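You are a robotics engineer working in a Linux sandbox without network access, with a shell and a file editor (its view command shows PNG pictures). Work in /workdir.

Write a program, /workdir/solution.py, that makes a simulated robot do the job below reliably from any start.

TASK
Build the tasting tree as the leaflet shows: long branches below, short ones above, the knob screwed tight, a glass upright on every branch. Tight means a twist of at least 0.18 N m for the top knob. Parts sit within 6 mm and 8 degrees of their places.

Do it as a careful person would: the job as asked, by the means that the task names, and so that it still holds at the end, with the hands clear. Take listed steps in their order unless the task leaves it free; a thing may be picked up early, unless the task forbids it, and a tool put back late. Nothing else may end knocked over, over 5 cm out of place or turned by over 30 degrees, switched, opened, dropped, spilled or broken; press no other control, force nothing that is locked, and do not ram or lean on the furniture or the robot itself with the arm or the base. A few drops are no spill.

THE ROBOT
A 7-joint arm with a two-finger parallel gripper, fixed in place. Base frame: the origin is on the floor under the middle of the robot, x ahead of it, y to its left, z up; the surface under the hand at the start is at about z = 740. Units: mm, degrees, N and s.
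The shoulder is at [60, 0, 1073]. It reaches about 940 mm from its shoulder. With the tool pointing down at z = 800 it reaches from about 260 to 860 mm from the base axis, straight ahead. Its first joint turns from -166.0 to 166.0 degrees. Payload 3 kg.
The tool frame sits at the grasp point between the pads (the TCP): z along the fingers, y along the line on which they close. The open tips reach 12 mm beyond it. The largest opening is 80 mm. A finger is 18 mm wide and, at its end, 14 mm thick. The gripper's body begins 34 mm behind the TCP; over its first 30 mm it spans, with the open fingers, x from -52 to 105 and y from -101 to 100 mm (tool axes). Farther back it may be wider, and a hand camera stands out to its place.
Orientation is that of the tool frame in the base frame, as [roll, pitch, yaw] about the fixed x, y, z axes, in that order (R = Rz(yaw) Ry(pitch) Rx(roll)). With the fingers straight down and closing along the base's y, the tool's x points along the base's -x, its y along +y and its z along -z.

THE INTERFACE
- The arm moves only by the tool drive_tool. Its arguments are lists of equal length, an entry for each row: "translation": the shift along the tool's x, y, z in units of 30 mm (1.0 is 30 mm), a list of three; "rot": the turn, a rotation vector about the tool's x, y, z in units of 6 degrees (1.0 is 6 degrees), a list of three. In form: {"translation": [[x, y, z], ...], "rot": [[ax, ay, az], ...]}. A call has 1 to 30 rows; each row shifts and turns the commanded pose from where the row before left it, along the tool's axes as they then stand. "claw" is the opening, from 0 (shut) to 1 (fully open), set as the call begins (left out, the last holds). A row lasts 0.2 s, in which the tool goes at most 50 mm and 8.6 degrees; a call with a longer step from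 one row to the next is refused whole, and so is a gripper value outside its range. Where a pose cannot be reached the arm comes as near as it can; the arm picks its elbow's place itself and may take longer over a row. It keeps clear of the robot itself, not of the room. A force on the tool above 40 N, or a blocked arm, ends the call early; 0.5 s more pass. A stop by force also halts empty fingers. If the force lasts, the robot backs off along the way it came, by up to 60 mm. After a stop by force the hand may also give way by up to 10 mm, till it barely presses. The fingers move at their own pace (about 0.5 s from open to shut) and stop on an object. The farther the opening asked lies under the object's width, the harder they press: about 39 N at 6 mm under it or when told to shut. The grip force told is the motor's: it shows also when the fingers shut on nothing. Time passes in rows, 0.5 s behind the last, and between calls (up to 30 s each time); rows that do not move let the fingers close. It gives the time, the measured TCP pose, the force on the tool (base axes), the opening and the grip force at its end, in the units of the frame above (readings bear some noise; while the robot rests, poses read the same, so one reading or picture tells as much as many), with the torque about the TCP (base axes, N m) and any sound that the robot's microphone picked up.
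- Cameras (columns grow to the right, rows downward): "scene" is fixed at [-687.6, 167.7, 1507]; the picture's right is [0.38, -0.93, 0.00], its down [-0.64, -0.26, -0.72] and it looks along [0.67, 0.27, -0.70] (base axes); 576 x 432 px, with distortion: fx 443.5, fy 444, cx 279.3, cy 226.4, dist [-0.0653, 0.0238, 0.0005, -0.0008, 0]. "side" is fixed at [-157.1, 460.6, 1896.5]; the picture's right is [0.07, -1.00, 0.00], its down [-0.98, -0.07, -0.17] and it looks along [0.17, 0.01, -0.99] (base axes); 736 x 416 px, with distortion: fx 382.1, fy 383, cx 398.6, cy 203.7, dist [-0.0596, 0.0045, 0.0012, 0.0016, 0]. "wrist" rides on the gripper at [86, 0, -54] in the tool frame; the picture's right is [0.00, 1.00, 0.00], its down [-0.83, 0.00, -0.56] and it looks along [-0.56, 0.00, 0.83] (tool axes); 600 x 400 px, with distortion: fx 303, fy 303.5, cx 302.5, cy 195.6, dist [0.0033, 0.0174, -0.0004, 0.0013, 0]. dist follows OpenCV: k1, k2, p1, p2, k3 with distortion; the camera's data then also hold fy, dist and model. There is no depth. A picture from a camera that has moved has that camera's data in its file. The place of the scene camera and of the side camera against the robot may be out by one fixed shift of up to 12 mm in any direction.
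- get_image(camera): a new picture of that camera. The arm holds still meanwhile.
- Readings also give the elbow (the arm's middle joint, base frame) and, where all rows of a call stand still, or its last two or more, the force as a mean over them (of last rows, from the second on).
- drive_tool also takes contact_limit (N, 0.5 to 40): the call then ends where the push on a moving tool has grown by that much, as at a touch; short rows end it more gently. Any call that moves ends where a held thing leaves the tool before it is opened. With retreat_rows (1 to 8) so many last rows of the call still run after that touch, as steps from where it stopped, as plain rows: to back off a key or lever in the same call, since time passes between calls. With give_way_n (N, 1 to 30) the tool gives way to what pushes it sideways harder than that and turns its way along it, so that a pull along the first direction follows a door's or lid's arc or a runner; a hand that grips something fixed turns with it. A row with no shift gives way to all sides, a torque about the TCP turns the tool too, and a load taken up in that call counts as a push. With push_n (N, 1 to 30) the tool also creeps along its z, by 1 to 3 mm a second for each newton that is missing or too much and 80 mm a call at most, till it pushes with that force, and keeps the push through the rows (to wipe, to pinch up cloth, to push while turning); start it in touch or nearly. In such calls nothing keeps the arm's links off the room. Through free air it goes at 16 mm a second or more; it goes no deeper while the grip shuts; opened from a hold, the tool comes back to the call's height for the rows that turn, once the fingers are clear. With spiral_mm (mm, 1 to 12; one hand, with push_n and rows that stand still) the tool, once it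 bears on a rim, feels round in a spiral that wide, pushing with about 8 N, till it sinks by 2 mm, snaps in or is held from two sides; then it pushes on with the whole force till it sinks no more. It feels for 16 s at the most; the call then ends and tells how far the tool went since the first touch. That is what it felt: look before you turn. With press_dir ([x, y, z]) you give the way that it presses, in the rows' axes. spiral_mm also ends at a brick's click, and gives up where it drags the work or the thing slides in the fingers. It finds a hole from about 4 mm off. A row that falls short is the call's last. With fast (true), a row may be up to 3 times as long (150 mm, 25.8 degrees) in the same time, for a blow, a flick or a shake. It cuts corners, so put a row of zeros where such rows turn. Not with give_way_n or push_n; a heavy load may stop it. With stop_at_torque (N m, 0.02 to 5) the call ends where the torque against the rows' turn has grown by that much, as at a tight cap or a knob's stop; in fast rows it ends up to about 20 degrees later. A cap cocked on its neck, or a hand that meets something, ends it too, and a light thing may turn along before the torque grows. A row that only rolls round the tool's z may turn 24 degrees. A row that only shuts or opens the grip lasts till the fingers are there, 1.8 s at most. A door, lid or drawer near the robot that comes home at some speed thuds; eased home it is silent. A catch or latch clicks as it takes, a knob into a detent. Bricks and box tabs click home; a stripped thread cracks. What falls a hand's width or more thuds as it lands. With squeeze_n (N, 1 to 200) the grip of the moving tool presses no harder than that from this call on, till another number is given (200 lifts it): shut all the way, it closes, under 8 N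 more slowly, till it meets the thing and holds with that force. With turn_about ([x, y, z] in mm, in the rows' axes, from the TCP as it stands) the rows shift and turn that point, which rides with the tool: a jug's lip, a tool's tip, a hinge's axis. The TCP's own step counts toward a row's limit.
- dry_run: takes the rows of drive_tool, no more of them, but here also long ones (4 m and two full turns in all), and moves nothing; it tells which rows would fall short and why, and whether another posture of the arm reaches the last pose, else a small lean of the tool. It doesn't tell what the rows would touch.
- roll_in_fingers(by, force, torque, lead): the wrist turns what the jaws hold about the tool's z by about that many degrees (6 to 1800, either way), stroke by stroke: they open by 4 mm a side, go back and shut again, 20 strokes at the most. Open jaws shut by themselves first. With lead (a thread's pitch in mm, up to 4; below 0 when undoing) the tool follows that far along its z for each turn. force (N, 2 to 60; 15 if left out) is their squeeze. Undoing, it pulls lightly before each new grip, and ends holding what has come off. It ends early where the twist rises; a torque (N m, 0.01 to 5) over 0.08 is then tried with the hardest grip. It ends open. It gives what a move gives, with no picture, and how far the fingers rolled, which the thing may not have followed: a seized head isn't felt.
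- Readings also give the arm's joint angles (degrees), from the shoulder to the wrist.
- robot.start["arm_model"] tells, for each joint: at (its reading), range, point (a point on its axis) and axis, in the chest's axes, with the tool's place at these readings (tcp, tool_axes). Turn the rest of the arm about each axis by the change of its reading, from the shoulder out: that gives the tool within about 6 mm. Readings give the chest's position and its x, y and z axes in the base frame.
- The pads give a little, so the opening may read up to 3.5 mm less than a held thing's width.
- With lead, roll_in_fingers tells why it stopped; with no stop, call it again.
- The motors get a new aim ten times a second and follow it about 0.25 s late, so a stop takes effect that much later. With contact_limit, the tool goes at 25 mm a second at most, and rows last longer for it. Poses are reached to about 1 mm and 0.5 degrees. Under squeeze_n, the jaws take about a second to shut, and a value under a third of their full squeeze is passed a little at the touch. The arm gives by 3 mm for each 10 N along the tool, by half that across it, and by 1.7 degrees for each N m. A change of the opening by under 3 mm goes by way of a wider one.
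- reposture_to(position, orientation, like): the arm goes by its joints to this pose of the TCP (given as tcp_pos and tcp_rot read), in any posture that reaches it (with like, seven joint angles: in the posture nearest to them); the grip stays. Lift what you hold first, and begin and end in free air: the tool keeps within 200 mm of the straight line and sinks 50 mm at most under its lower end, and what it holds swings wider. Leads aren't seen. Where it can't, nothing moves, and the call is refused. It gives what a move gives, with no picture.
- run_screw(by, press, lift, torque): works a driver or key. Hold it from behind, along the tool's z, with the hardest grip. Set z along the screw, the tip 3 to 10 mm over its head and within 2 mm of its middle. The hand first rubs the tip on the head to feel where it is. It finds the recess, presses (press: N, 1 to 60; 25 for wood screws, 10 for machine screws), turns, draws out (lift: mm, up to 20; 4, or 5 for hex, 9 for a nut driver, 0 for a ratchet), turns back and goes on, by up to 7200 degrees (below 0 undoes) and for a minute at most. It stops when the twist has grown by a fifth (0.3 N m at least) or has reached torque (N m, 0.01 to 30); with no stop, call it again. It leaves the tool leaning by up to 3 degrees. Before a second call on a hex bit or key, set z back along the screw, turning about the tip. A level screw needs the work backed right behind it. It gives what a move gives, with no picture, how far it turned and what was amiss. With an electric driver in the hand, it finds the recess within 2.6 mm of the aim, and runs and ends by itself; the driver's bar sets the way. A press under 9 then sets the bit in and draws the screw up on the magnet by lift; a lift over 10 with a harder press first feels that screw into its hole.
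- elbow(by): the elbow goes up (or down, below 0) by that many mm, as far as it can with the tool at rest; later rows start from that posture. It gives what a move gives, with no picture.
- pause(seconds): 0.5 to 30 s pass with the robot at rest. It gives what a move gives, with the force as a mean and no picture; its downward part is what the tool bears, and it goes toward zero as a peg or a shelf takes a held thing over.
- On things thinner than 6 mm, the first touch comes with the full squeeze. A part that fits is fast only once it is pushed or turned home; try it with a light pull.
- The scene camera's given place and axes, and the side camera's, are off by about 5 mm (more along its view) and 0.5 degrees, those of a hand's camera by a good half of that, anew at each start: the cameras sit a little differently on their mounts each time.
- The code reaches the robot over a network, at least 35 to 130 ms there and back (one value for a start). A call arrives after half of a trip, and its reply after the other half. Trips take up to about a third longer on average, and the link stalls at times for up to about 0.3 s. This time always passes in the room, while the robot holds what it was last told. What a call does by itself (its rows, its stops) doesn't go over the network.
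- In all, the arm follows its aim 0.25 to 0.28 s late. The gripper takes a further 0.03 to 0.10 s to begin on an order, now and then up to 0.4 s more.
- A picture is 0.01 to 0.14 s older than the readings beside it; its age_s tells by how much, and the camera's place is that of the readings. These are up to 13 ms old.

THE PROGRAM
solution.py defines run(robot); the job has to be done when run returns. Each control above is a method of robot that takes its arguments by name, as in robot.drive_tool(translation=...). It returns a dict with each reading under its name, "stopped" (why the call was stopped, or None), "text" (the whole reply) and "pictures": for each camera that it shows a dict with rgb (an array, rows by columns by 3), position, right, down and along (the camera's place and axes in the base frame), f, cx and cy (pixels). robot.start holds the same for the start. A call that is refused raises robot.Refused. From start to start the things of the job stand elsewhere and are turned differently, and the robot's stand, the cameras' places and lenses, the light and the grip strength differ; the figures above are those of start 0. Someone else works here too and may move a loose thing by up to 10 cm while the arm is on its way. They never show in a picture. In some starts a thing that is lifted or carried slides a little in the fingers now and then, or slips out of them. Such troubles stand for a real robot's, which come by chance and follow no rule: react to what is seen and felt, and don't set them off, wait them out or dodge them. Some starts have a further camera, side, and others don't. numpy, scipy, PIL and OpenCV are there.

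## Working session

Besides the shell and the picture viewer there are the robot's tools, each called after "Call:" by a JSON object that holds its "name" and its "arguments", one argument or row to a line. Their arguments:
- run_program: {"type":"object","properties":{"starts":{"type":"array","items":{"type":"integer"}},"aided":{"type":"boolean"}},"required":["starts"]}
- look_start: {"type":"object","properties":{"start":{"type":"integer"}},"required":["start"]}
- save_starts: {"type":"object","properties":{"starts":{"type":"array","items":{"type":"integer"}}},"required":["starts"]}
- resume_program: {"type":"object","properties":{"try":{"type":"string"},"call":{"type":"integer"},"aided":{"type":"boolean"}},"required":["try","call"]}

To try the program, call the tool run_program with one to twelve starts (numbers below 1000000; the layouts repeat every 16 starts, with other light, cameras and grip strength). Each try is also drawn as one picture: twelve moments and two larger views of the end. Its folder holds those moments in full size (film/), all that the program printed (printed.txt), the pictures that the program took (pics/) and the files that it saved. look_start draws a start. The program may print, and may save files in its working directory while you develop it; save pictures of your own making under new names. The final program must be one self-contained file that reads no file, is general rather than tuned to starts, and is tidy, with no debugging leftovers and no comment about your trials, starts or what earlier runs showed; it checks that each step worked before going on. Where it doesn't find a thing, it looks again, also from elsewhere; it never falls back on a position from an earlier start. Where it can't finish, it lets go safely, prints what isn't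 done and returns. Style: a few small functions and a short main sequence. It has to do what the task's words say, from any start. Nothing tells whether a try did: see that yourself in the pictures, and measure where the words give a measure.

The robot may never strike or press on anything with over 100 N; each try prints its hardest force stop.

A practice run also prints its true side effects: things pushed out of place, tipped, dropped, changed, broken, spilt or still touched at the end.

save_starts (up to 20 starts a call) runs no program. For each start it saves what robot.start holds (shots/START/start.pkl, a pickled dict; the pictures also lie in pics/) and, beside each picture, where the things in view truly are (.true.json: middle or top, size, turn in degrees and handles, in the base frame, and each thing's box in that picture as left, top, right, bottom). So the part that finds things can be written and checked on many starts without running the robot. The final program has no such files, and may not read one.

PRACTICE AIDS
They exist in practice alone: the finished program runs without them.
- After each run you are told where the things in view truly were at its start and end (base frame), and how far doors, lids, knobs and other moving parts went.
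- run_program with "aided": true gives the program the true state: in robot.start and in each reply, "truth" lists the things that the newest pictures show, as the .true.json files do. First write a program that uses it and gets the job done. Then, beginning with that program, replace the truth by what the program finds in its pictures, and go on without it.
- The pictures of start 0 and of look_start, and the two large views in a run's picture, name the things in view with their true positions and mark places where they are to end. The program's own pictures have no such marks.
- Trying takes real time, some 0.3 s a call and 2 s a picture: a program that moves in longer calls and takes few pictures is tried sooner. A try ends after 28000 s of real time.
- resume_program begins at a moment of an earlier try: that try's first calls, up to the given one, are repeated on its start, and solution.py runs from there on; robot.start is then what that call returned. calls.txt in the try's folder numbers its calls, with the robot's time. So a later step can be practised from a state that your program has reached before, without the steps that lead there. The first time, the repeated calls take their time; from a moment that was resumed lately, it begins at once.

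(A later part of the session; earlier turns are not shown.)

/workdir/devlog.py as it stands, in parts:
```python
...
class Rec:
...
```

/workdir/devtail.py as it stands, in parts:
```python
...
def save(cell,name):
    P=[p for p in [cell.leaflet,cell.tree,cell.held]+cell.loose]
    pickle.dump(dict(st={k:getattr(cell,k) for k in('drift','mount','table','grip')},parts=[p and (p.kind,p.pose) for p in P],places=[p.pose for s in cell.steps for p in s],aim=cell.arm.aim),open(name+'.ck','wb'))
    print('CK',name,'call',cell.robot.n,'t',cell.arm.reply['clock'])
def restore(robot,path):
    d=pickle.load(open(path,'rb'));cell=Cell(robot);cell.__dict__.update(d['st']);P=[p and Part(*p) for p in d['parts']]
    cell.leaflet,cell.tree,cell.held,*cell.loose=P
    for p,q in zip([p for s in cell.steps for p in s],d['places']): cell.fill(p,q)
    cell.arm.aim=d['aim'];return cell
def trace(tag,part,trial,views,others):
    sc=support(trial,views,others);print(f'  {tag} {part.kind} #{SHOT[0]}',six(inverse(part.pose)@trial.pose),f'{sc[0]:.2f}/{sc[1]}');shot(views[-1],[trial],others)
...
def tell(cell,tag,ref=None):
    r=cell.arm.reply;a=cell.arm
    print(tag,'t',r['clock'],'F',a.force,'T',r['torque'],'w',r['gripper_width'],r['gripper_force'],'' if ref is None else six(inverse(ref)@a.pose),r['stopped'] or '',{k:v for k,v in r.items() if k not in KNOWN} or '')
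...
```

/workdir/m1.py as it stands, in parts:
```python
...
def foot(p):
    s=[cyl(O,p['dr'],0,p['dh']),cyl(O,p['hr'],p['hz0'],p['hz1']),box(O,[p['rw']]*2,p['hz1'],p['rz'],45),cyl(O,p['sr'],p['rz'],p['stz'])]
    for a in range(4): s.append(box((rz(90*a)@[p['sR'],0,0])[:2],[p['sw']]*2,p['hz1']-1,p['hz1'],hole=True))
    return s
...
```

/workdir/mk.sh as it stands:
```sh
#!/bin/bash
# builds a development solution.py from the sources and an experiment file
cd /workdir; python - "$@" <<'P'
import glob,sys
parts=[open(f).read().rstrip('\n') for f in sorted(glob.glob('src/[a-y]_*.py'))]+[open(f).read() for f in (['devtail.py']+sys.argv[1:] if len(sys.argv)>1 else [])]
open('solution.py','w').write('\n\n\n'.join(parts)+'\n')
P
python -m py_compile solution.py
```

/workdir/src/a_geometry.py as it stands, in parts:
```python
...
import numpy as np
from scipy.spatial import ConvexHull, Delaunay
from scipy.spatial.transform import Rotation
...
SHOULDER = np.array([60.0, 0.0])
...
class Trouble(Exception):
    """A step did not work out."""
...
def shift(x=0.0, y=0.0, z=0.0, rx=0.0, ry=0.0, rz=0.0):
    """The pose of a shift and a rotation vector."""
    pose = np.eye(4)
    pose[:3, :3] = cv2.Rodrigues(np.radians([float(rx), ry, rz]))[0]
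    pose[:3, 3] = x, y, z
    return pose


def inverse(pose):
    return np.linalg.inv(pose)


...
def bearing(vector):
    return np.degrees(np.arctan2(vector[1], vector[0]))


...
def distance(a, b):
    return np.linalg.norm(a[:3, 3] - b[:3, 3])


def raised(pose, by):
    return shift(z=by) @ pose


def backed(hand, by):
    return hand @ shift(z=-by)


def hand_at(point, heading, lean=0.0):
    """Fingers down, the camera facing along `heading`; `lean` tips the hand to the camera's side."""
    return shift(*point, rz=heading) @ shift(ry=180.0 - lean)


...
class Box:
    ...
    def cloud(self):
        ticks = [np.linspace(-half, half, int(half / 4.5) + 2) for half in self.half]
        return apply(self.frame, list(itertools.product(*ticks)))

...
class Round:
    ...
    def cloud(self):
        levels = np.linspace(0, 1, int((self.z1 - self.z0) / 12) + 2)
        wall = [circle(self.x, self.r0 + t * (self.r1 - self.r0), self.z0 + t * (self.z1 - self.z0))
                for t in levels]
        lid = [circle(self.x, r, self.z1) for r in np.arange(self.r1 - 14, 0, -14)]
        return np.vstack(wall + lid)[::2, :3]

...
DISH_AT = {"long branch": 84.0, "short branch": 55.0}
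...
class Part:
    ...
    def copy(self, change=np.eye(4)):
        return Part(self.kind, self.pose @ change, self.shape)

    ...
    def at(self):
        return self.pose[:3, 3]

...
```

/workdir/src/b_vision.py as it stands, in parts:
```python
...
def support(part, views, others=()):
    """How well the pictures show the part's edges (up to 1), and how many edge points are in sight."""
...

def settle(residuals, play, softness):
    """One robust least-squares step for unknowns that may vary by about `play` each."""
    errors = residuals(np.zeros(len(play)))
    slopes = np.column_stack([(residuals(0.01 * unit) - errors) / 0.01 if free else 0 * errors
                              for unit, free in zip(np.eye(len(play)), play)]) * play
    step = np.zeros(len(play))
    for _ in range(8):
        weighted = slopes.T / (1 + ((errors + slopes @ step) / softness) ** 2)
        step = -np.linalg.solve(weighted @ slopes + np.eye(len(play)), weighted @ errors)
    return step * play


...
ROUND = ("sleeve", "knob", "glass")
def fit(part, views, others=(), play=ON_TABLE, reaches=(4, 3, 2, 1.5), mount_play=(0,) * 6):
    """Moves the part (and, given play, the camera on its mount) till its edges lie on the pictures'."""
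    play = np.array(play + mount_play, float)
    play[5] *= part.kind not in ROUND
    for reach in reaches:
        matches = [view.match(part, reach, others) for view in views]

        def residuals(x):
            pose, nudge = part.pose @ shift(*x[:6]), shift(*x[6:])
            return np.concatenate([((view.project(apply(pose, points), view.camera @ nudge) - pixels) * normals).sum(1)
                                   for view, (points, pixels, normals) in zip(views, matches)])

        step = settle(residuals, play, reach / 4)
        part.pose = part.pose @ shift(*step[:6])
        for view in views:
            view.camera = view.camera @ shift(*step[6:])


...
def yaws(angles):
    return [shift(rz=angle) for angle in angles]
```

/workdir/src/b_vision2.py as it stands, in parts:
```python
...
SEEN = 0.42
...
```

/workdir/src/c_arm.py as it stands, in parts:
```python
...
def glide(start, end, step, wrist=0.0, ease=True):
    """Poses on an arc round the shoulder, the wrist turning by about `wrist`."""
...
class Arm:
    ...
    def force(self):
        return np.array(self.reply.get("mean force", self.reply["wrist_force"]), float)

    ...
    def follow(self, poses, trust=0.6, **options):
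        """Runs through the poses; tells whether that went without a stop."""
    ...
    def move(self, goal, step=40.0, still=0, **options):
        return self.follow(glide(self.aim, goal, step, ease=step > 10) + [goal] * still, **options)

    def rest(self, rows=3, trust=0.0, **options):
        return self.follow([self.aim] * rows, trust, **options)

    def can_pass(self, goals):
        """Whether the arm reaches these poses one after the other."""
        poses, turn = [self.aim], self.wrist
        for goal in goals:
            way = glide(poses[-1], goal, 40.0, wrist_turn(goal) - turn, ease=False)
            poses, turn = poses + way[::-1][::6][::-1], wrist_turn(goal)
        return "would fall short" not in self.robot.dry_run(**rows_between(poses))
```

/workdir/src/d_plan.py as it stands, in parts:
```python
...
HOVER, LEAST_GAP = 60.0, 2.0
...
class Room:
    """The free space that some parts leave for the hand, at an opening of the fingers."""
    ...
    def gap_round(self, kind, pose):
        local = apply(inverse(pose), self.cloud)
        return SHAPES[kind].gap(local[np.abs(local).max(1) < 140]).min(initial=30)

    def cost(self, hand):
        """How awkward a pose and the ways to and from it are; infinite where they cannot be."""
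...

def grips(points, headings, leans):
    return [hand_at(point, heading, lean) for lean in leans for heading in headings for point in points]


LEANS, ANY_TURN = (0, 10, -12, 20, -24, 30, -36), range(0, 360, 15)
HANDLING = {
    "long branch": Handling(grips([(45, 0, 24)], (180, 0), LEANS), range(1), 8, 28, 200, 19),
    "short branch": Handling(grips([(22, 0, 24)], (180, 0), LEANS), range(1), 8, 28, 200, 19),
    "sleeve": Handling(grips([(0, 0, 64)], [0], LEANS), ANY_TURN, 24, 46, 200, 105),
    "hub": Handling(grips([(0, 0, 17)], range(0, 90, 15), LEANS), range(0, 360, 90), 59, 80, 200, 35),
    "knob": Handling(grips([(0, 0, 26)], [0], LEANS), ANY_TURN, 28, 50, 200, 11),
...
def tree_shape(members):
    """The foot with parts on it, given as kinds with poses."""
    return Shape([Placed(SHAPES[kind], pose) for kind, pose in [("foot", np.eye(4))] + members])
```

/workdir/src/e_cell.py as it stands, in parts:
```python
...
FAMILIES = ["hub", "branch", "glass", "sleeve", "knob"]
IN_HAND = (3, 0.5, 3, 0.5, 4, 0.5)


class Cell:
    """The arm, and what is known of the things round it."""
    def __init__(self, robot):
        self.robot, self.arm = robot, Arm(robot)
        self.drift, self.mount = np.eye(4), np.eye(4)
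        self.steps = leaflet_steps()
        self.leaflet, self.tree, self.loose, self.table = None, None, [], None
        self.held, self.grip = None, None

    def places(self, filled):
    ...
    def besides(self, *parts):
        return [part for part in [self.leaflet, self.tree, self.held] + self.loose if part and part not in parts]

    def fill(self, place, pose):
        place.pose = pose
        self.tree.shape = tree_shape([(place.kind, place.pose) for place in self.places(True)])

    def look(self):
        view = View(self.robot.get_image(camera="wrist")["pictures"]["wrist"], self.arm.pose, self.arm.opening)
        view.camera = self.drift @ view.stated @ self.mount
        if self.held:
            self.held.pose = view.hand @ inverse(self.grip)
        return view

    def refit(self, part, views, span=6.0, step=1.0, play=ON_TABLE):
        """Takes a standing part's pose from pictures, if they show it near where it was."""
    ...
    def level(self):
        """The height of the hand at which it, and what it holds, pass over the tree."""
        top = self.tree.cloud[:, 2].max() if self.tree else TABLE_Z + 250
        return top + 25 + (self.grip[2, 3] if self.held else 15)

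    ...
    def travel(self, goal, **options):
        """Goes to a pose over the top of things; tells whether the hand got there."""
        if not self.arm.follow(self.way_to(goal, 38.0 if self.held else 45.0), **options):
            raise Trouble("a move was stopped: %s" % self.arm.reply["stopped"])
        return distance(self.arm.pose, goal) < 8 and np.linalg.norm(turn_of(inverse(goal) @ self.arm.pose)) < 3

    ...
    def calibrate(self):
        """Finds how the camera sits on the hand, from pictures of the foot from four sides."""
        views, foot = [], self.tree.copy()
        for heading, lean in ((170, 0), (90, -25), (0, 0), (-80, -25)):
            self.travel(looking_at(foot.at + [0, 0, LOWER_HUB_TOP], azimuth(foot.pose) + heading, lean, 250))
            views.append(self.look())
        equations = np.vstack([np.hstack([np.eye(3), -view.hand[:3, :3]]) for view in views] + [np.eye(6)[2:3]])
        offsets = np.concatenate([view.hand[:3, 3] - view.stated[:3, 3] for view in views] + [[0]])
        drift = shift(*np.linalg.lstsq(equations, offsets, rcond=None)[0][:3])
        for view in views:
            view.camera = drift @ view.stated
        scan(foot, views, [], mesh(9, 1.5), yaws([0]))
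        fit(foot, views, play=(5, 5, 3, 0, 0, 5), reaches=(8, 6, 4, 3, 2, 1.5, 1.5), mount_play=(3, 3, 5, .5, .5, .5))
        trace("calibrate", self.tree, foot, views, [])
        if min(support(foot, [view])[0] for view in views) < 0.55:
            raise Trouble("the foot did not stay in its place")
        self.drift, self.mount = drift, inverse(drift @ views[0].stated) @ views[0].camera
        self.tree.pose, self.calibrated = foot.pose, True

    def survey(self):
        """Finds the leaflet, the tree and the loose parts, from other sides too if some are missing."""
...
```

View /workdir/v/a.png

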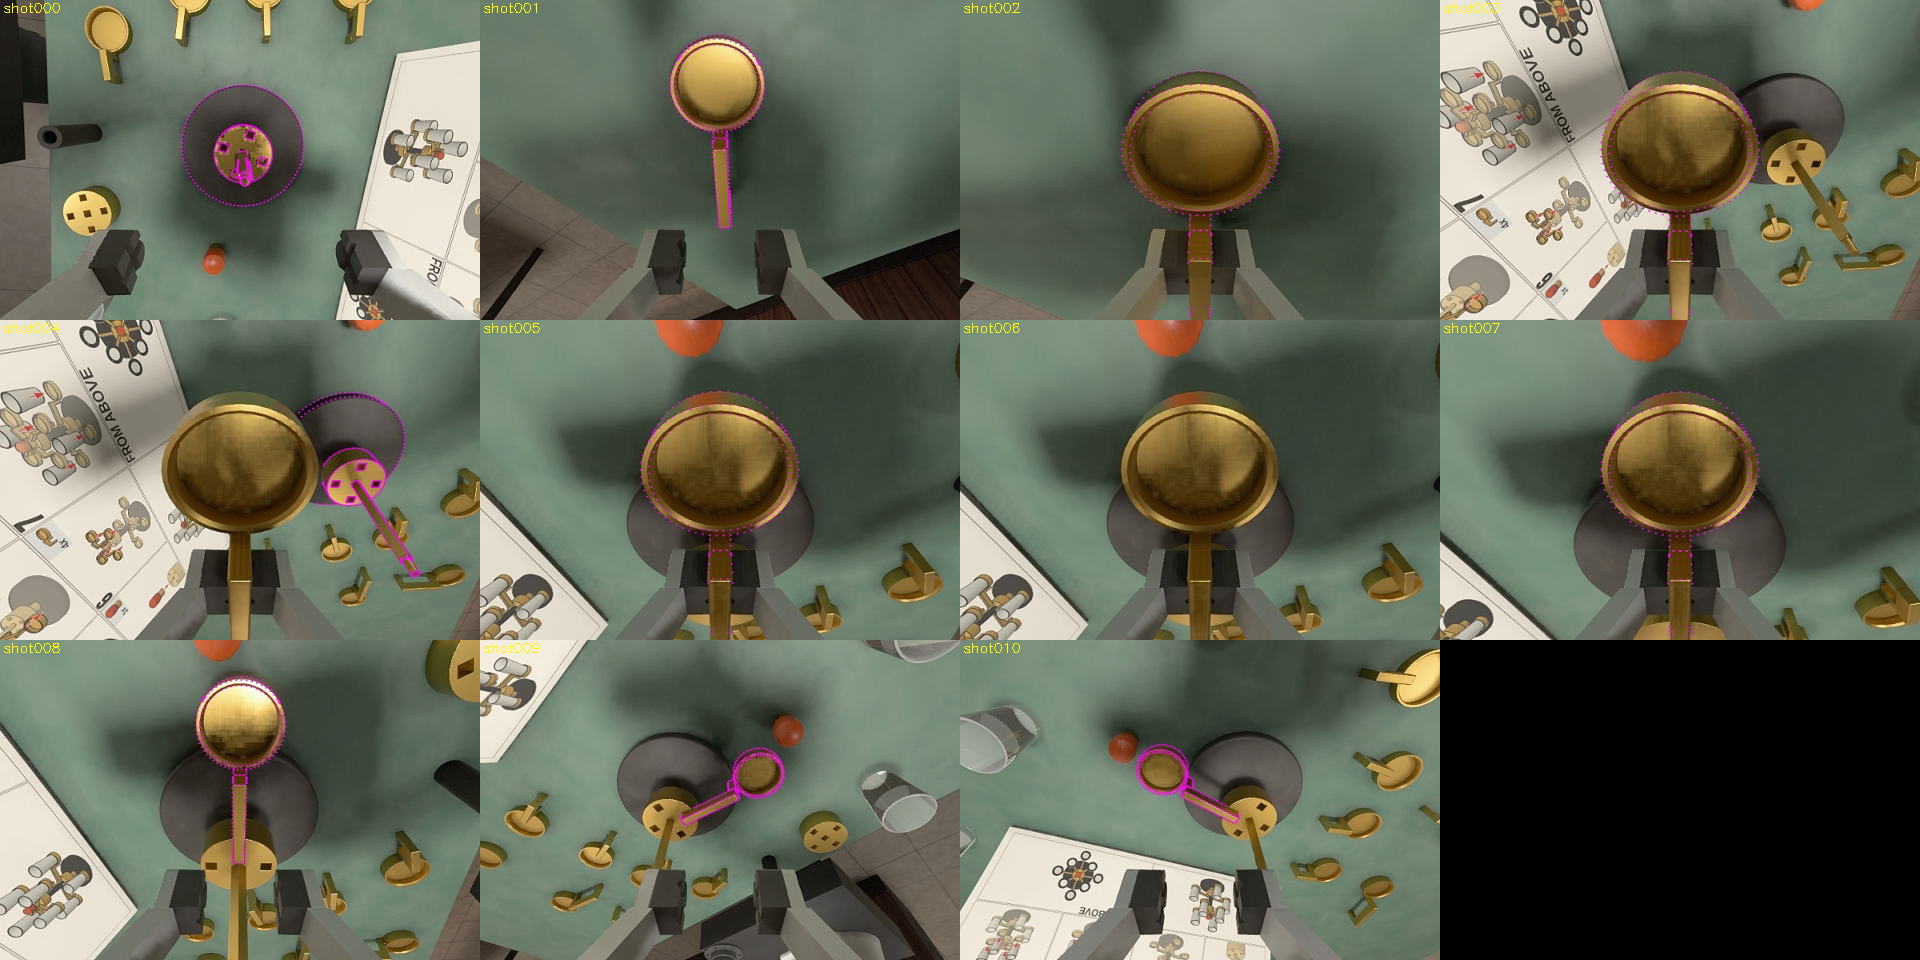

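```bash
cd /workdir; python - <<'E'
s=open('src/b_vision.py').read()
s=s.replace('''def settle(residuals, play, softness):
    """One robust least-squares step for unknowns that may vary by about `play` each."""''','''def settle(residuals, play, gone, softness):
    """A robust least-squares step for unknowns that may vary by about `play` each and have `gone` so far."""''')
s=s.replace("weighted @ errors)","weighted @ errors + gone / (play + 1e-9))")
s=s.replace("    play[5] *= part.kind not in ROUND\n","    play[5] *= part.kind not in ROUND\n    gone = np.zeros(12)\n")
s=s.replace("settle(residuals, play, reach / 4)\n","settle(residuals, play, gone, reach / 4)\n        gone += step\n")
open('src/b_vision.py','w').write(s)
s=open('src/e_cell.py').read()
s=s.replace("        self.held, self.grip = None, None\n","        self.held, self.grip, self.origin = None, None, None\n").replace("self.tree.pose, self.calibrated = foot.pose, True","self.tree.pose = foot.pose")
s=s.replace("IN_HAND = (3, 0.5, 3, 0.5, 4, 0.5)\n","")
open('src/e_cell.py','w').write(s)
s=open('src/d_plan.py').read()
s=s.replace('''def grips(points, headings, leans):
    return [hand_at(point, heading, lean) for lean in leans for heading in headings for point in points]
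''','''def grips(point, headings):
    return [hand_at(point, heading, lean) for lean in (0, 10, -12, 20, -24, 30, -36) for heading in headings]
''').replace("LEANS, ANY_TURN = (0, 10, -12, 20, -24, 30, -36), range(0, 360, 15)","ANY_TURN = range(0, 360, 15)").replace(", LEANS)",")")
import re
s=re.sub(r"grips\(\[(\([^)]*\))\]",r"grips(\1",s)
open('src/d_plan.py','w').write(s)
s=open('devtail.py').read()
s=s.replace("'table','grip')","'table','grip','origin')")
open('devtail.py','w').write(s)
E
cat > src/f_choose.py <<'E'
# ---------------------------------------------------------------- choosing how to move a part

class Plan(NamedTuple):
    grip: np.ndarray   # the hand in the part's frame
    pick: np.ndarray   # the part's pose, in the like turn that goes with the grip
    index: int         # of the seat
    turn: np.ndarray   # of the part on that seat


def ranked(room, kind, poses, grip):
    """Costs, indices and turns of the poses at which a part can be held in a grip, the best first."""
    options = [(room.cost(pose @ turn @ grip), index, turn)
               for index, pose in enumerate(poses) for turn in yaws(HANDLING[kind].turns)]
    return sorted((option for option in options if option[0] < np.inf), key=lambda option: option[0])


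def mounting_grips(kind):
    """On the tree a branch needs the camera outside, and the knob needs an upright hand."""
    return [grip for grip in HANDLING[kind].grips
            if not (kind in DISH_AT and grip[0, 0] < 0 or kind == "knob" and grip[2, 2] > -0.999)]


def make_plan(cell, part, seats, grips, loose):
    """The easiest way to bring a part to one of some seats that avoids the loose parts given."""
    room, options = Room([cell.leaflet, cell.tree] + loose, HANDLING[part.kind].opening), []
    taken = [bool(loose) and Room(loose, 0).gap_round(part.kind, seat) < 5 for seat in seats]
    for rank, grip in enumerate(grips):
        picks = ranked(room, part.kind, [part.pose], grip)
        puts = picks and [put for put in ranked(room, part.kind, seats, grip) if not taken[put[1]]]
        if puts:
            options.append((picks[0][0] + puts[0][0] + 3 * rank / len(grips), grip, picks, puts))
        if len(options) > 2 and min(option[0] for option in options) < 4:
            break
    for _, grip, picks, puts in sorted(options, key=lambda option: option[0])[:5]:
        for _, _, turn in picks[::2][:3]:
            hand = part.pose @ turn @ grip
            fetch = [backed(hand, HOVER), hand, raised(hand, 100)]
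            if cell.arm.can_pass(fetch):
                for _, index, seated in puts[:4]:
                    goal = seats[index] @ seated @ grip
                    if cell.arm.can_pass([fetch[-1], raised(goal, 100), goal, backed(goal, HOVER)]):
                        return Plan(grip, part.pose @ turn, index, seated)
                break
    return None


def blockers(part, plan, seat, loose):
    """The loose parts that are in the way of a plan."""
    rooms = [(other, Room([other], HANDLING[part.kind].opening)) for other in loose]
    return [other for other, room in rooms if room.gap_round(part.kind, seat) < 5
            or room.cost(plan.pick @ plan.grip) + room.cost(seat @ plan.turn @ plan.grip) == np.inf]


def crowded_out(cell, part):
    """Whether the growing tree would come too near a loose part, or leave no way to grip it."""
    places = [place for step in cell.steps for place in step]
    before = itertools.takewhile(lambda place: place.kind != part.kind, places)
    whole, then = (Part("foot", cell.tree.pose, tree_shape([(place.kind, place.seat) for place in some]))
                   for some in (places, before))
    if Room([whole], 0).gap_round(part.kind, part.pose) < 6:
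        return True
    room = Room([cell.leaflet, then], HANDLING[part.kind].opening)
    return not any(room.cost(part.pose @ turn @ grip) < 35
                   for grip in mounting_grips(part.kind) for turn in yaws(HANDLING[part.kind].turns))


def free_seats(cell, part):
    """Poses on a roomy spot of the table, from which the part is easy to fetch."""
    spots = cell.table[:, :2]
    hull = ConvexHull(spots).equations
    inside = -(spots @ hull[:, :2].T + hull[:, 2]).max(1)
    radius, angle = np.hypot(*(spots - SHOULDER).T), bearing((spots - SHOULDER).T)
    room = KDTree(np.vstack([other.cloud[:, :2] for other in cell.besides(part)])).query(spots)[0]
    merit = np.minimum(room, 120) - 0.05 * np.hypot(*(spots - part.at[:2]).T)
    merit -= np.maximum(270 - np.hypot(*(spots - cell.tree.at[:2]).T), 0)
    merit[(inside < 75) | (radius < 370) | (radius > 740) | (angle > 118)] = -np.inf
    best = merit.argmax()
    if part.kind not in DISH_AT:
        return [shift(*cell.table[best])]
    middle = shift(-0.6 * DISH_AT[part.kind])
    return [shift(*cell.table[best], rz=angle[best] + turn) @ middle for turn in range(120, 361, 30)]
E
cat > src/g_steps.py <<'E'
# ---------------------------------------------------------------- handling parts

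SEARCH = [(0, 0), (0, 0)] + [(r * np.cos(a), r * np.sin(a)) for r, count in ((1.2, 4), (2.2, 6))
                             for a in np.arange(count) * 2 * np.pi / count]


def check_hold(cell):
    if abs(cell.arm.opening - HANDLING[cell.held.kind].width) > 4.5:
        raise Trouble("the %s is not between the fingers" % cell.held.kind)


def check_grip(cell, view):
    """Takes the held part's pose in the fingers from a picture."""
    check_hold(cell)
    part, play = cell.held.copy(), (3, 0.5, 3, 0.5, 4, 0.5)
    fit(part, [view], play=play, reaches=(8, 6, 4, 3, 2))
    trace("inhand", cell.held, part, [view], [])
    if support(part, [view])[0] < SEEN:
        raise Trouble("the %s has slid in the fingers" % part.kind)
    cell.held.pose, cell.grip = part.pose, inverse(part.pose) @ view.hand


def align(arm, goal):
    """Steps up to a pose till the hand stands there well."""
    for _ in range(3):
        if not arm.move(goal, 4.0, still=2, contact_limit=6):
            raise Trouble("the hand met something")
        if np.linalg.norm((arm.pose - goal)[:2, 3]) < 0.9:
            return


def pick(cell, part, plan):
    arm, way = cell.arm, HANDLING[part.kind]
    part.pose = plan.pick
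    if not cell.travel(backed(part.pose @ plan.grip, HOVER), claw=way.opening / 80):
        raise Trouble("the %s is out of reach" % part.kind)
    if not cell.refit(part, [cell.look()]):
        raise Trouble("the %s is not where it was" % part.kind)
    goal = part.pose @ plan.grip
    if not arm.follow(glide(arm.aim, backed(goal, 35), 5.0, ease=False)
                      + glide(backed(goal, 35), goal, 5.0, ease=False) + [goal], contact_limit=4):
        raise Trouble("the hand met something on its way to the %s" % part.kind)
    arm.rest(5, claw=0.0, squeeze_n=way.squeeze)
    tell(cell, "shut", goal)
    cell.loose.remove(part)
    cell.held, cell.grip, cell.origin = part, inverse(part.pose) @ arm.pose, goal
    cell.grip[:3, 3] -= cell.grip[:3, 1] * (cell.grip[:3, 1] @ (cell.grip - plan.grip)[:3, 3])
    check_hold(cell)
    if not arm.move(raised(arm.aim, 20), 5.0):
        raise Trouble("the %s did not come up" % part.kind)
    check_hold(cell)


def release(cell):
    """Opens the fingers, backs off, and gives the part that was held."""
    arm, part = cell.arm, cell.held
    part.pose = arm.pose @ inverse(cell.grip)
    arm.rest(4, claw=HANDLING[part.kind].opening / 80)
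    cell.held = None
    cell.loose.append(part)
    arm.follow(glide(arm.aim, backed(arm.aim, 20), 5.0, ease=False)
               + glide(backed(arm.aim, 20), backed(arm.aim, HOVER), 15.0))
    return part


def set_down(cell, goal):
    """Stands the held part on the table, where the hand's pose for that is about known."""
    arm = cell.arm
    cell.travel(raised(goal, 85))
    if arm.move(raised(goal, 8), 5.0, contact_limit=4):
        arm.move(raised(goal, -8), 1.5, contact_limit=3)
    tell(cell, "set down", goal)
    return release(cell)


def park(cell, part):
    """Moves a loose part to a free spot of the table."""
    seats = free_seats(cell, part)
    plan = make_plan(cell, part, seats, HANDLING[part.kind].grips, [p for p in cell.loose if p is not part])
    if plan is None:
        return False
    print("moving a %s aside" % part.kind)
    pick(cell, part, plan)
    seat = seats[plan.index] @ plan.turn
    set_down(cell, seat @ cell.grip)
    part.pose = seat
    if not cell.refit(part, [cell.look()]):
        raise Trouble("the %s did not stay where it was put" % part.kind)
    return True


def look_at_tree(cell, hand):
    """From beside the pose, where the held part hides little, checks the grip and the tree's place."""
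    room = Room([cell.leaflet], 80)
    high = raised(hand, cell.level() - hand[2, 3])
    sides = [high @ shift(y=side) for side in (-125, 125)]
    cell.travel(min(sides, key=lambda side: room.cost(side) + distance(side, cell.arm.aim) / 100))
    view = cell.look()
    check_grip(cell, view)
    if not cell.refit(cell.tree, [view], 3.0, play=(0.2, 0.2, 0, 0, 0, 0.2)):
        raise Trouble("the tree is not where it was")


def lower(cell, seat):
    """Brings the held part down on its seat, trying beside it where it meets an edge."""
    arm, kind = cell.arm, cell.held.kind
    entry = HANDLING[kind].entry
    stop = {"sleeve": 10.0, "knob": entry}.get(kind, 0.0)
    cell.travel(raised(seat @ cell.grip, max(cell.level() - (seat @ cell.grip)[2, 3], entry + 8)))
    for offset in SEARCH:
        if not arm.move(raised(seat @ cell.grip, entry + 7), 5.0, contact_limit=5):
            raise Trouble("the %s met something over the tree" % kind)
        view = cell.look()
        check_grip(cell, view)
        score, count = support(cell.tree, [view], cell.besides(cell.tree))
        print(f"  tree {score:.2f}/{count}")
        if count > 30 and score < 0.15:
            raise Trouble("the tree is not where it was")
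        goal = shift(*offset) @ seat @ cell.grip
        align(arm, raised(goal, entry + 4))
        tell(cell, "aligned", raised(goal, entry + 4))
        depth = stop if kind == "sleeve" else -3.0
        free = arm.move(raised(goal, depth), 3.0 if kind == "sleeve" else 1.5, still=3,
                        contact_limit=3 if kind == "glass" else 7)
        height = arm.pose[2, 3] - goal[2, 3]
        tell(cell, "pushed", goal)
        if free and kind != "sleeve" and arm.force[2] < 1.5:
            raise Trouble("the %s found no seat" % kind)
        if height < stop + 2.5:
            return
    raise Trouble("the %s would not go in" % kind)


def tighten(cell):
    raise SystemExit


def mount(cell, part, place, plan):
    pick(cell, part, plan)
    look_at_tree(cell, cell.tree.pose @ place.seat @ plan.turn @ cell.grip)
    seat = cell.tree.pose @ place.seat @ plan.turn
    lower(cell, seat)
    if part.kind == "knob":
        save(cell, "knob")
        tighten(cell)
    release(cell)
    part.pose = seat
    if not cell.refit(part, [cell.look()], 3.0, play=(1, 1, 1, 0.3, 1, 1)) or distance(part.pose, seat) > 4:
        raise Trouble("the %s does not sit in its place" % part.kind)
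    cell.loose.remove(part)
    cell.fill(place, inverse(cell.tree.pose) @ part.pose @ inverse(plan.turn))


def advance(cell):
    """Puts the next part on the tree, or else clears the way for it."""
    places = next(filter(None, ([place for place in step if place.pose is None] for step in cell.steps)))
    kind, seats = places[0].kind, [cell.tree.pose @ place.seat for place in places]
    parts = sorted((part for part in cell.loose if part.kind == kind), key=lambda p: distance(p.pose, cell.tree.pose))
    for part in parts:
        plan = make_plan(cell, part, seats, mounting_grips(kind), [p for p in cell.loose if p is not part])
        if plan:
            return mount(cell, part, places[plan.index], plan)
    for part in parts:
        plan = make_plan(cell, part, seats, mounting_grips(kind), [])
        others = [p for p in cell.loose if p is not part]
        if any(park(cell, p) for p in (blockers(part, plan, seats[plan.index], others) if plan else [part])):
            return
    raise Trouble("found no way to bring a %s to the tree" % kind)


def recover(cell):
    """Puts back what is still in the hand, and looks at everything afresh."""
    if cell.held and cell.arm.opening > 3:
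        set_down(cell, cell.origin)
    cell.held = None
    cell.survey()
    for part in list(cell.loose):
        if crowded_out(cell, part):
            park(cell, part)
E
sed -i 's/import ConvexHull, Delaunay/import ConvexHull, Delaunay, KDTree/' src/a_geometry.py
cat > x.py <<'E'
RESUME=None
def run(robot):
    robot=devlog.Rec(robot);t0=time.time()
    cell=restore(robot,RESUME) if robot.start['clock']>0 else Cell(robot)
    lost=robot.start['clock']==0;troubles=0
    while cell.places(False):
        try:
            if lost: recover(cell);lost=False;print([p.kind[0] for p in cell.loose])
            save(cell,'p%d'%len(cell.places(True)));print('real',round(time.time()-t0))
            advance(cell)
        except Trouble as e:
            print('TROUBLE',e);lost=True;troubles+=1
            if troubles>1: return
        except SystemExit: return
E
./mk.sh x.py
```

```text
(no output)
```

Call:
{"name": "run_program", "arguments": {
  "starts": [1]
}}

```text
start 1: the program ran to its end; ended at 1204 s after 524 calls; force stops 0; side effects: none; picture: runs/012_start1/film.png
truly, at the start (base frame, mm): tree foot middle [101.0, 546.0, 827.0], turned -104.0 degrees; trunk sleeve middle [103.0, 354.0, 775.0], turned 120.0 degrees; upper hub middle [201.0, 362.0, 752.0], turned 15.0 degrees; long branch middle [-193.0, 391.0, 755.0], turned -96.0 degrees; tasting glass middle [364.0, 541.0, 774.0], turned 174.0 degrees; long branch middle [-361.0, 495.0, 755.0], turned 53.0 degrees; tasting glass middle [632.0, 608.0, 774.0], turned 86.0 degrees; long branch middle [-203.0, 516.0, 755.0], turned 168.0 degrees; tasting glass middle [292.0, 383.0, 774.0], turned 171.0 degrees; long branch middle [-209.0, 698.0, 755.0], turned -84.0 degrees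; tasting glass middle [556.0, 368.0, 774.0], turned 99.0 degrees; short branch middle [-2.0, 380.0, 755.0], turned -169.0 degrees; tasting glass middle [440.0, 338.0, 774.0], turned -43.0 degrees; short branch middle [-54.0, 466.0, 755.0], turned 176.0 degrees; tasting glass middle [494.0, 511.0, 774.0], turned 86.0 degrees; short branch middle [-68.0, 554.0, 755.0], turned -171.0 degrees
truly, at the end (base frame, mm): tree foot middle [101.0, 546.0, 827.0], turned -104.0 degrees; trunk sleeve middle [-231.0, 613.0, 751.0], turned 155.0 degrees; upper hub middle [201.0, 362.0, 752.0], turned 15.0 degrees; long branch middle [83.0, 475.0, 805.0], turned -104.0 degrees; tasting glass middle [364.0, 541.0, 774.0], turned 174.0 degrees; long branch middle [29.0, 563.0, 805.0], turned 166.0 degrees; tasting glass middle [632.0, 608.0, 774.0], turned 86.0 degrees; long branch middle [172.0, 529.0, 805.0], turned -14.0 degrees; tasting glass middle [292.0, 383.0, 774.0], turned 171.0 degrees; long branch middle [118.0, 618.0, 805.0], turned 76.0 degrees; tasting glass middle [556.0, 368.0, 774.0], turned 99.0 degrees; short branch middle [-2.0, 380.0, 755.0], turned -169.0 degrees; tasting glass middle [440.0, 338.0, 774.0], turned -43.0 degrees; short branch middle [-54.0, 466.0, 755.0], turned 176.0 degrees; tasting glass middle [494.0, 511.0, 774.0], turned 86.0 degrees; short branch middle [-68.0, 554.0, 755.0], turned -171.0 degrees
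 0.    0.    0.  ] 0.68/105
CK p4 call 477 t 1085.4
real 1693
moving a sleeve aside
  refit sleeve #83 [ 0.17 -0.04  0.    0.    0.    0.  ] 0.70/105
shut t 1101.9 F [0.1  0.06 0.32] T [0.01, -0.02, 0.0] w 22.0 31.0 [-0.07 -0.64 -0.2   0.2   0.1  -0.1 ]  
set down t 1113.2 F [-0.1 -0.4 -0.2] T [-0.03, -0.02, -0.01] w 22.0 31.3 [ 0.27 -0.4  -0.   -0.1   0.    0.  ] stopped in row 8: the force on the tool changed by as much as was asked; the commanded pose now lies on the row's line, as far along as the tool got {'stopped in row 8': "the force on the tool changed by as much as was asked; the commanded pose now lies on the row's line, as far along as the tool got"}
  refit sleeve #84 [-0.24  0.12  0.    0.    0.    0.  ] 0.69/105
CK p4 call 490 t 1117.8
real 1748
moving a sleeve aside
  refit sleeve #85 [-0.17  0.    0.    0.    0.    0.  ] 0.70/105
shut t 1133.8 F [ 0.13 -0.03  0.42] T [-0.01, 0.01, -0.01] w 21.8 31.6 [ 0.78  1.67 -0.4   0.    0.2  -0.1 ]  
set down t 1145.5 F [-0.2  1.  -0.1] T [-0.05, 0.04, -0.03] w 21.8 31.0 [ 0.22  0.   -0.3   0.   -0.    0.  ] stopped in row 10: the force on the tool changed by as much as was asked; the commanded pose now lies on the row's line, as far along as the tool got {'stopped in row 10': "the force on the tool changed by as much as was asked; the commanded pose now lies on the row's line, as far along as the tool got"}
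  refit sleeve #86 [-0.27 -0.82  0.    0.    0.    0.  ] 0.70/105
CK p4 call 503 t 1149.8
real 1800
moving a sleeve aside
  refit sleeve #87 [0.17 0.05 0.   0.   0.   0.  ] 0.69/105
shut t 1166.4 F [-0.11 -0.05  0.05] T [0.02, -0.04, -0.02] w 22.0 31.6 [ 0.1  -0.34 -0.5  -0.2  -0.3   0.4 ]  
set down t 1177.5 F [-0.2 -0.1  0.5] T [0.0, 0.02, 0.0] w 22.0 31.5 [ 0.29  0.41 -2.8  -0.   -0.    0.  ] stopped in row 6: the force on the tool changed by as much as was asked; the commanded pose now lies on the row's line, as far along as the tool got {'stopped in row 6': "the force on the tool changed by as much as was asked; the commanded pose now lies on the row's line, as far along as the tool got"}
  refit sleeve #88 [-0.76  0.18  0.    0.    0.    0.  ] 0.68/105
CK p4 call 516 t 1181.8
real 1858
moving a sleeve aside
  refit sleeve #89 [0.2  0.05 0.   0.   0.   0.  ] 0.69/105
shut t 1198.2 F [0.23 0.07 0.13] T [-0.02, -0.03, -0.01] w 21.7 31.2 [-0.36  0.37 -0.5   0.1   0.1  -0.1 ]  
TROUBLE a move was stopped: stopped in row 17: the held thing left the tool; the commanded pose is now the measured one
```

```bash
cd /workdir; head -70 $(ls -d runs/* | tail -1)/printed.txt
```

```text
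  calibrate foot #0 [ 1.3   1.58  0.15  0.    0.   -1.15] 0.73/1564
moving a knob aside
  refit knob #1 [-2.38 -1.36  0.    0.    0.    0.  ] 0.67/71
shut t 53.0 F [0.02 0.05 0.16] T [-0.04, -0.01, 0.02] w 26.6 31.1 [-0.97  0.09 -0.05  0.   -0.1   0.2 ]  
set down t 68.0 F [-0.4  0.  -0.5] T [-0.02, 0.0, 0.0] w 26.6 31.1 [ 0.76  0.05  0.1  -0.1  -0.    0.1 ] stopped in row 9: the force on the tool changed by as much as was asked; the commanded pose now lies on the row's line, as far along as the tool got {'stopped in row 9': "the force on the tool changed by as much as was asked; the commanded pose now lies on the row's line, as far along as the tool got"}
  refit knob #2 [-0.31 -0.54  0.    0.    0.    0.  ] 0.69/71
['s', 'h', 'l', 'l', 's', 'g', 'g', 's', 'g', 'g', 'g', 's', 'g', 'g', 'l', 'l', 'g', 's', 'k']
CK p0 call 31 t 72.3
real 71
  refit long branch #3 [ 4.33 -1.13  0.    0.    0.    0.  ] -0.00/247
TROUBLE the long branch is not where it was
  calibrate foot #4 [ 0.3  -0.61  0.3   0.    0.    0.38] 0.73/1565
['s', 'k', 'h', 'g', 'l', 'g', 's', 'l', 'l', 's', 'g', 'g', 's', 'g', 'g', 'l', 'g', 'g', 's']
CK p0 call 54 t 127.5
real 122
  refit long branch #5 [-1.28 -0.85  0.    0.    0.   -0.34] 0.80/259
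shut t 152.8 F [-0.25 -0.01 -0.1 ] T [0.0, -0.01, 0.01] w 7.6 31.0 [-0.45  0.25 -1.44  0.18  0.2  -0.1 ]  
  inhand long branch #6 [-2.37  0.05  0.23 -1.02  1.29  0.1 ] 0.64/181
  refit foot #7 [0.39 1.09 0.   0.   0.   0.01] 0.77/407
  inhand long branch #8 [-0.15 -0.09  0.31 -0.3  -0.01  0.23] 0.61/181
  tree 0.73/59
aligned t 172.1 F [-0.01  0.1  -0.35] T [0.01, 0.04, -0.04] w 7.6 31.0 [ 0.05  0.37 -0.02  0.12 -0.27  0.35]  
pushed t 176.9 F [-1.87 -2.27  4.44] T [-0.01, 0.22, 0.12] w 7.3 30.8 [-0.04  0.17 -0.31 -0.05 -0.08 -0.15]  
  refit long branch #9 [ 0.98  0.06  0.04 -0.1   1.27 -0.35] 0.74/238
CK p1 call 73 t 181.6
real 188
  refit long branch #10 [-2.17  0.09  0.    0.    0.    0.78] 0.80/247
shut t 194.8 F [-0.12  0.28  0.13] T [0.0, 0.0, 0.0] w 7.6 30.9 [ 1.08  0.13  0.52  0.29  0.1  -0.08]  
  inhand long branch #11 [ 0.19  0.17 -0.41  0.25 -0.01  0.35] 0.68/177
  refit foot #12 [ 0.27 -1.31  0.    0.    0.    0.18] 0.76/559
  inhand long branch #13 [-0.12  0.3   0.33 -0.17 -0.11 -0.26] 0.70/177
  tree 0.72/224
aligned t 209.9 F [ 0.21 -0.03 -0.57] T [-0.01, -0.03, -0.03] w 7.6 31.6 [ 0.67 -0.27 -0.23  0.09 -0.19  0.02]  
pushed t 214.3 F [-0.6 -1.1  0.9] T [0.01, 0.03, -0.02] w 7.6 31.2 [ 0.16 -0.16 -0.34  0.   -0.69  0.12] stopped in row 19: the force on the tool changed by as much as was asked; the commanded pose now lies on the row's line, as far along as the tool got {'stopped in row 19': "the force on the tool changed by as much as was asked; the commanded pose now lies on the row's line, as far along as the tool got"}
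  refit long branch #14 [ 0.55 -0.17  0.93 -0.06  1.19 -0.34] 0.71/220
CK p2 call 90 t 218.7
real 235
  refit long branch #15 [-4.83  2.12  0.    0.    0.   -0.99] 0.78/225
shut t 231.0 F [-0.11  0.13 -0.01] T [0.01, 0.02, 0.01] w 7.7 31.2 [-0.05 -0.75  0.11 -0.01  0.3  -0.08]  
  inhand long branch #16 [ 0.01 -0.14 -0.19 -0.09  0.15  0.36] 0.72/181
  refit foot #17 [-0.12 -0.07  0.    0.    0.   -0.01] 0.70/765
  inhand long branch #18 [ 0.35 -0.48  0.52  0.11  0.09  0.51] 0.70/181
  tree 0.56/227
aligned t 251.2 F [ 0.29 -0.04 -0.34] T [-0.02, -0.01, 0.02] w 7.7 31.0 [-0.08 -0.08  0.17 -0.17 -0.04  0.05]  
pushed t 253.2 F [ 0.5 -1.5  0.8] T [-0.03, 0.0, -0.05] w 7.7 31.1 [ -2.67  -0.36 -17.45  -0.27  -0.04   0.05] stopped in row 7: the force on the tool changed by as much as was asked; the commanded pose now lies on the row's line, as far along as the tool got {'stopped in row 7': "the force on the tool changed by as much as was asked; the commanded pose now lies on the row's line, as far along as the tool got"}
  inhand long branch #19 [-0.1  -0.07  1.44 -0.02  1.07 -0.3 ] 0.71/180
  tree 0.58/228
aligned t 257.9 F [-0.13  0.19 -0.69] T [-0.02, -0.02, 0.03] w 7.7 30.4 [-0.37 -0.4  -0.92 -0.14 -0.01 -0.14]  
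pushed t 259.8 F [ 0.   0.1 -1. ] T [-0.02, 0.0, -0.01] w 7.7 30.3 [ -1.88  -0.08 -19.39  -0.14  -0.01  -0.14] stopped in row 6: the force on the tool changed by as much as was asked; the commanded pose now lies on the row's line, as far along as the tool got {'stopped in row 6': "the force on the tool changed by as much as was asked; the commanded pose now lies on the row's line, as far along as the tool got"}
  inhand long branch #20 [-0.4  -0.34  0.48  0.11  0.6   0.57] 0.71/179
  tree 0.55/235
aligned t 262.2 F [ 0.07 -0.01 -0.34] T [0.0, 0.0, 0.02] w 7.7 30.8 [ 0.07 -0.06 -0.3  -0.09  0.1   0.18]  
pushed t 264.3 F [-0.1 -0.3 -1. ] T [-0.01, -0.02, 0.04] w 7.7 31.0 [ -2.65  -0.66 -17.49  -0.1   -0.3    0.08] stopped in row 7: the force on the tool changed by as much as was asked; the commanded pose now lies on the row's line, as far along as the tool got {'stopped in row 7': "the force on the tool changed by as much as was asked; the commanded pose now lies on the row's line, as far along as the tool got"}
  inhand long branch #21 [-0.53  0.41  0.36 -0.48  1.09 -0.4 ] 0.71/177
  tree 0.59/240
aligned t 267.8 F [-0.24  0.04 -0.66] T [0.02, 0.0, 0.01] w 7.7 31.5 [-0.67 -0.41 -0.41  0.01  0.31  0.13]  
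pushed t 269.8 F [ 0.2 -0.5 -0.1] T [0.0, 0.0, 0.01] w 7.7 31.1 [ -2.76  -0.41 -17.58  -0.12  -0.19  -0.06] stopped in row 7: the force on the tool changed by as much as was asked; the commanded pose now lies on the row's line, as far along as the tool got {'stopped in row 7': "the force on the tool changed by as much as was asked; the commanded pose now lies on the row's line, as far along as the tool got"}
  inhand long branch #22 [-0.58  0.22  1.08 -0.04  1.51  0.03] 0.71/175
  tree 0.58/234
aligned t 272.1 F [ 0.04  0.02 -0.53] T [0.03, 0.0, 0.0] w 7.7 30.5 [ 0.81  0.02 -0.06  0.23  0.09 -0.09]  
pushed t 274.2 F [ 0.  -0.9 -0.5] T [0.03, 0.01, -0.03] w 7.7 30.7 [ -1.82  -0.58 -17.49   0.13   0.1   -0.09] stopped in row 8: the force on the tool changed by as much as was asked; the commanded pose now lies on the row's line, as far along as the tool got {'stopped in row 8': "the force on the tool changed by as much as was asked; the commanded pose now lies on the row's line, as far along as the tool got"}
  inhand long branch #23 [-0.34  0.13  1.26 -0.01  1.6  -0.09] 0.72/175
  tree 0.57/224
aligned t 276.6 F [-0.27 -0.06 -0.6 ] T [-0.04, 0.0, 0.02] w 7.7 31.2 [ 0.21  0.17 -0.43 -0.09 -0.1   0.  ]  
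pushed t 281.1 F [-0.6  0.1  1.1] T [-0.06, 0.03, 0.02] w 7.7 31.2 [ 0.58 -0.02 -0.25 -0.08 -0.2   0.1 ] stopped in row 19: the force on the tool changed by as much as was asked; the commanded pose now lies on the row's line, as far along as the tool got {'stopped in row 19': "the force on the tool changed by as much as was asked; the commanded pose now lies on the row's line, as far along as the tool got"}
  refit long branch #24 [-0.85 -0.64  0.92 -0.06  1.09  0.08] 0.74/243
CK p3 call 132 t 285.4
real 360
  refit long branch #25 [ 2.28 -1.15  0.    0.    0.    2.91] 0.84/260
shut t 298.1 F [-0.06  0.16  0.17] T [-0.02, 0.01, -0.05] w 7.5 31.4 [-0.85 -0.04 -0.05  0.1  -0.   -0.01]  
```

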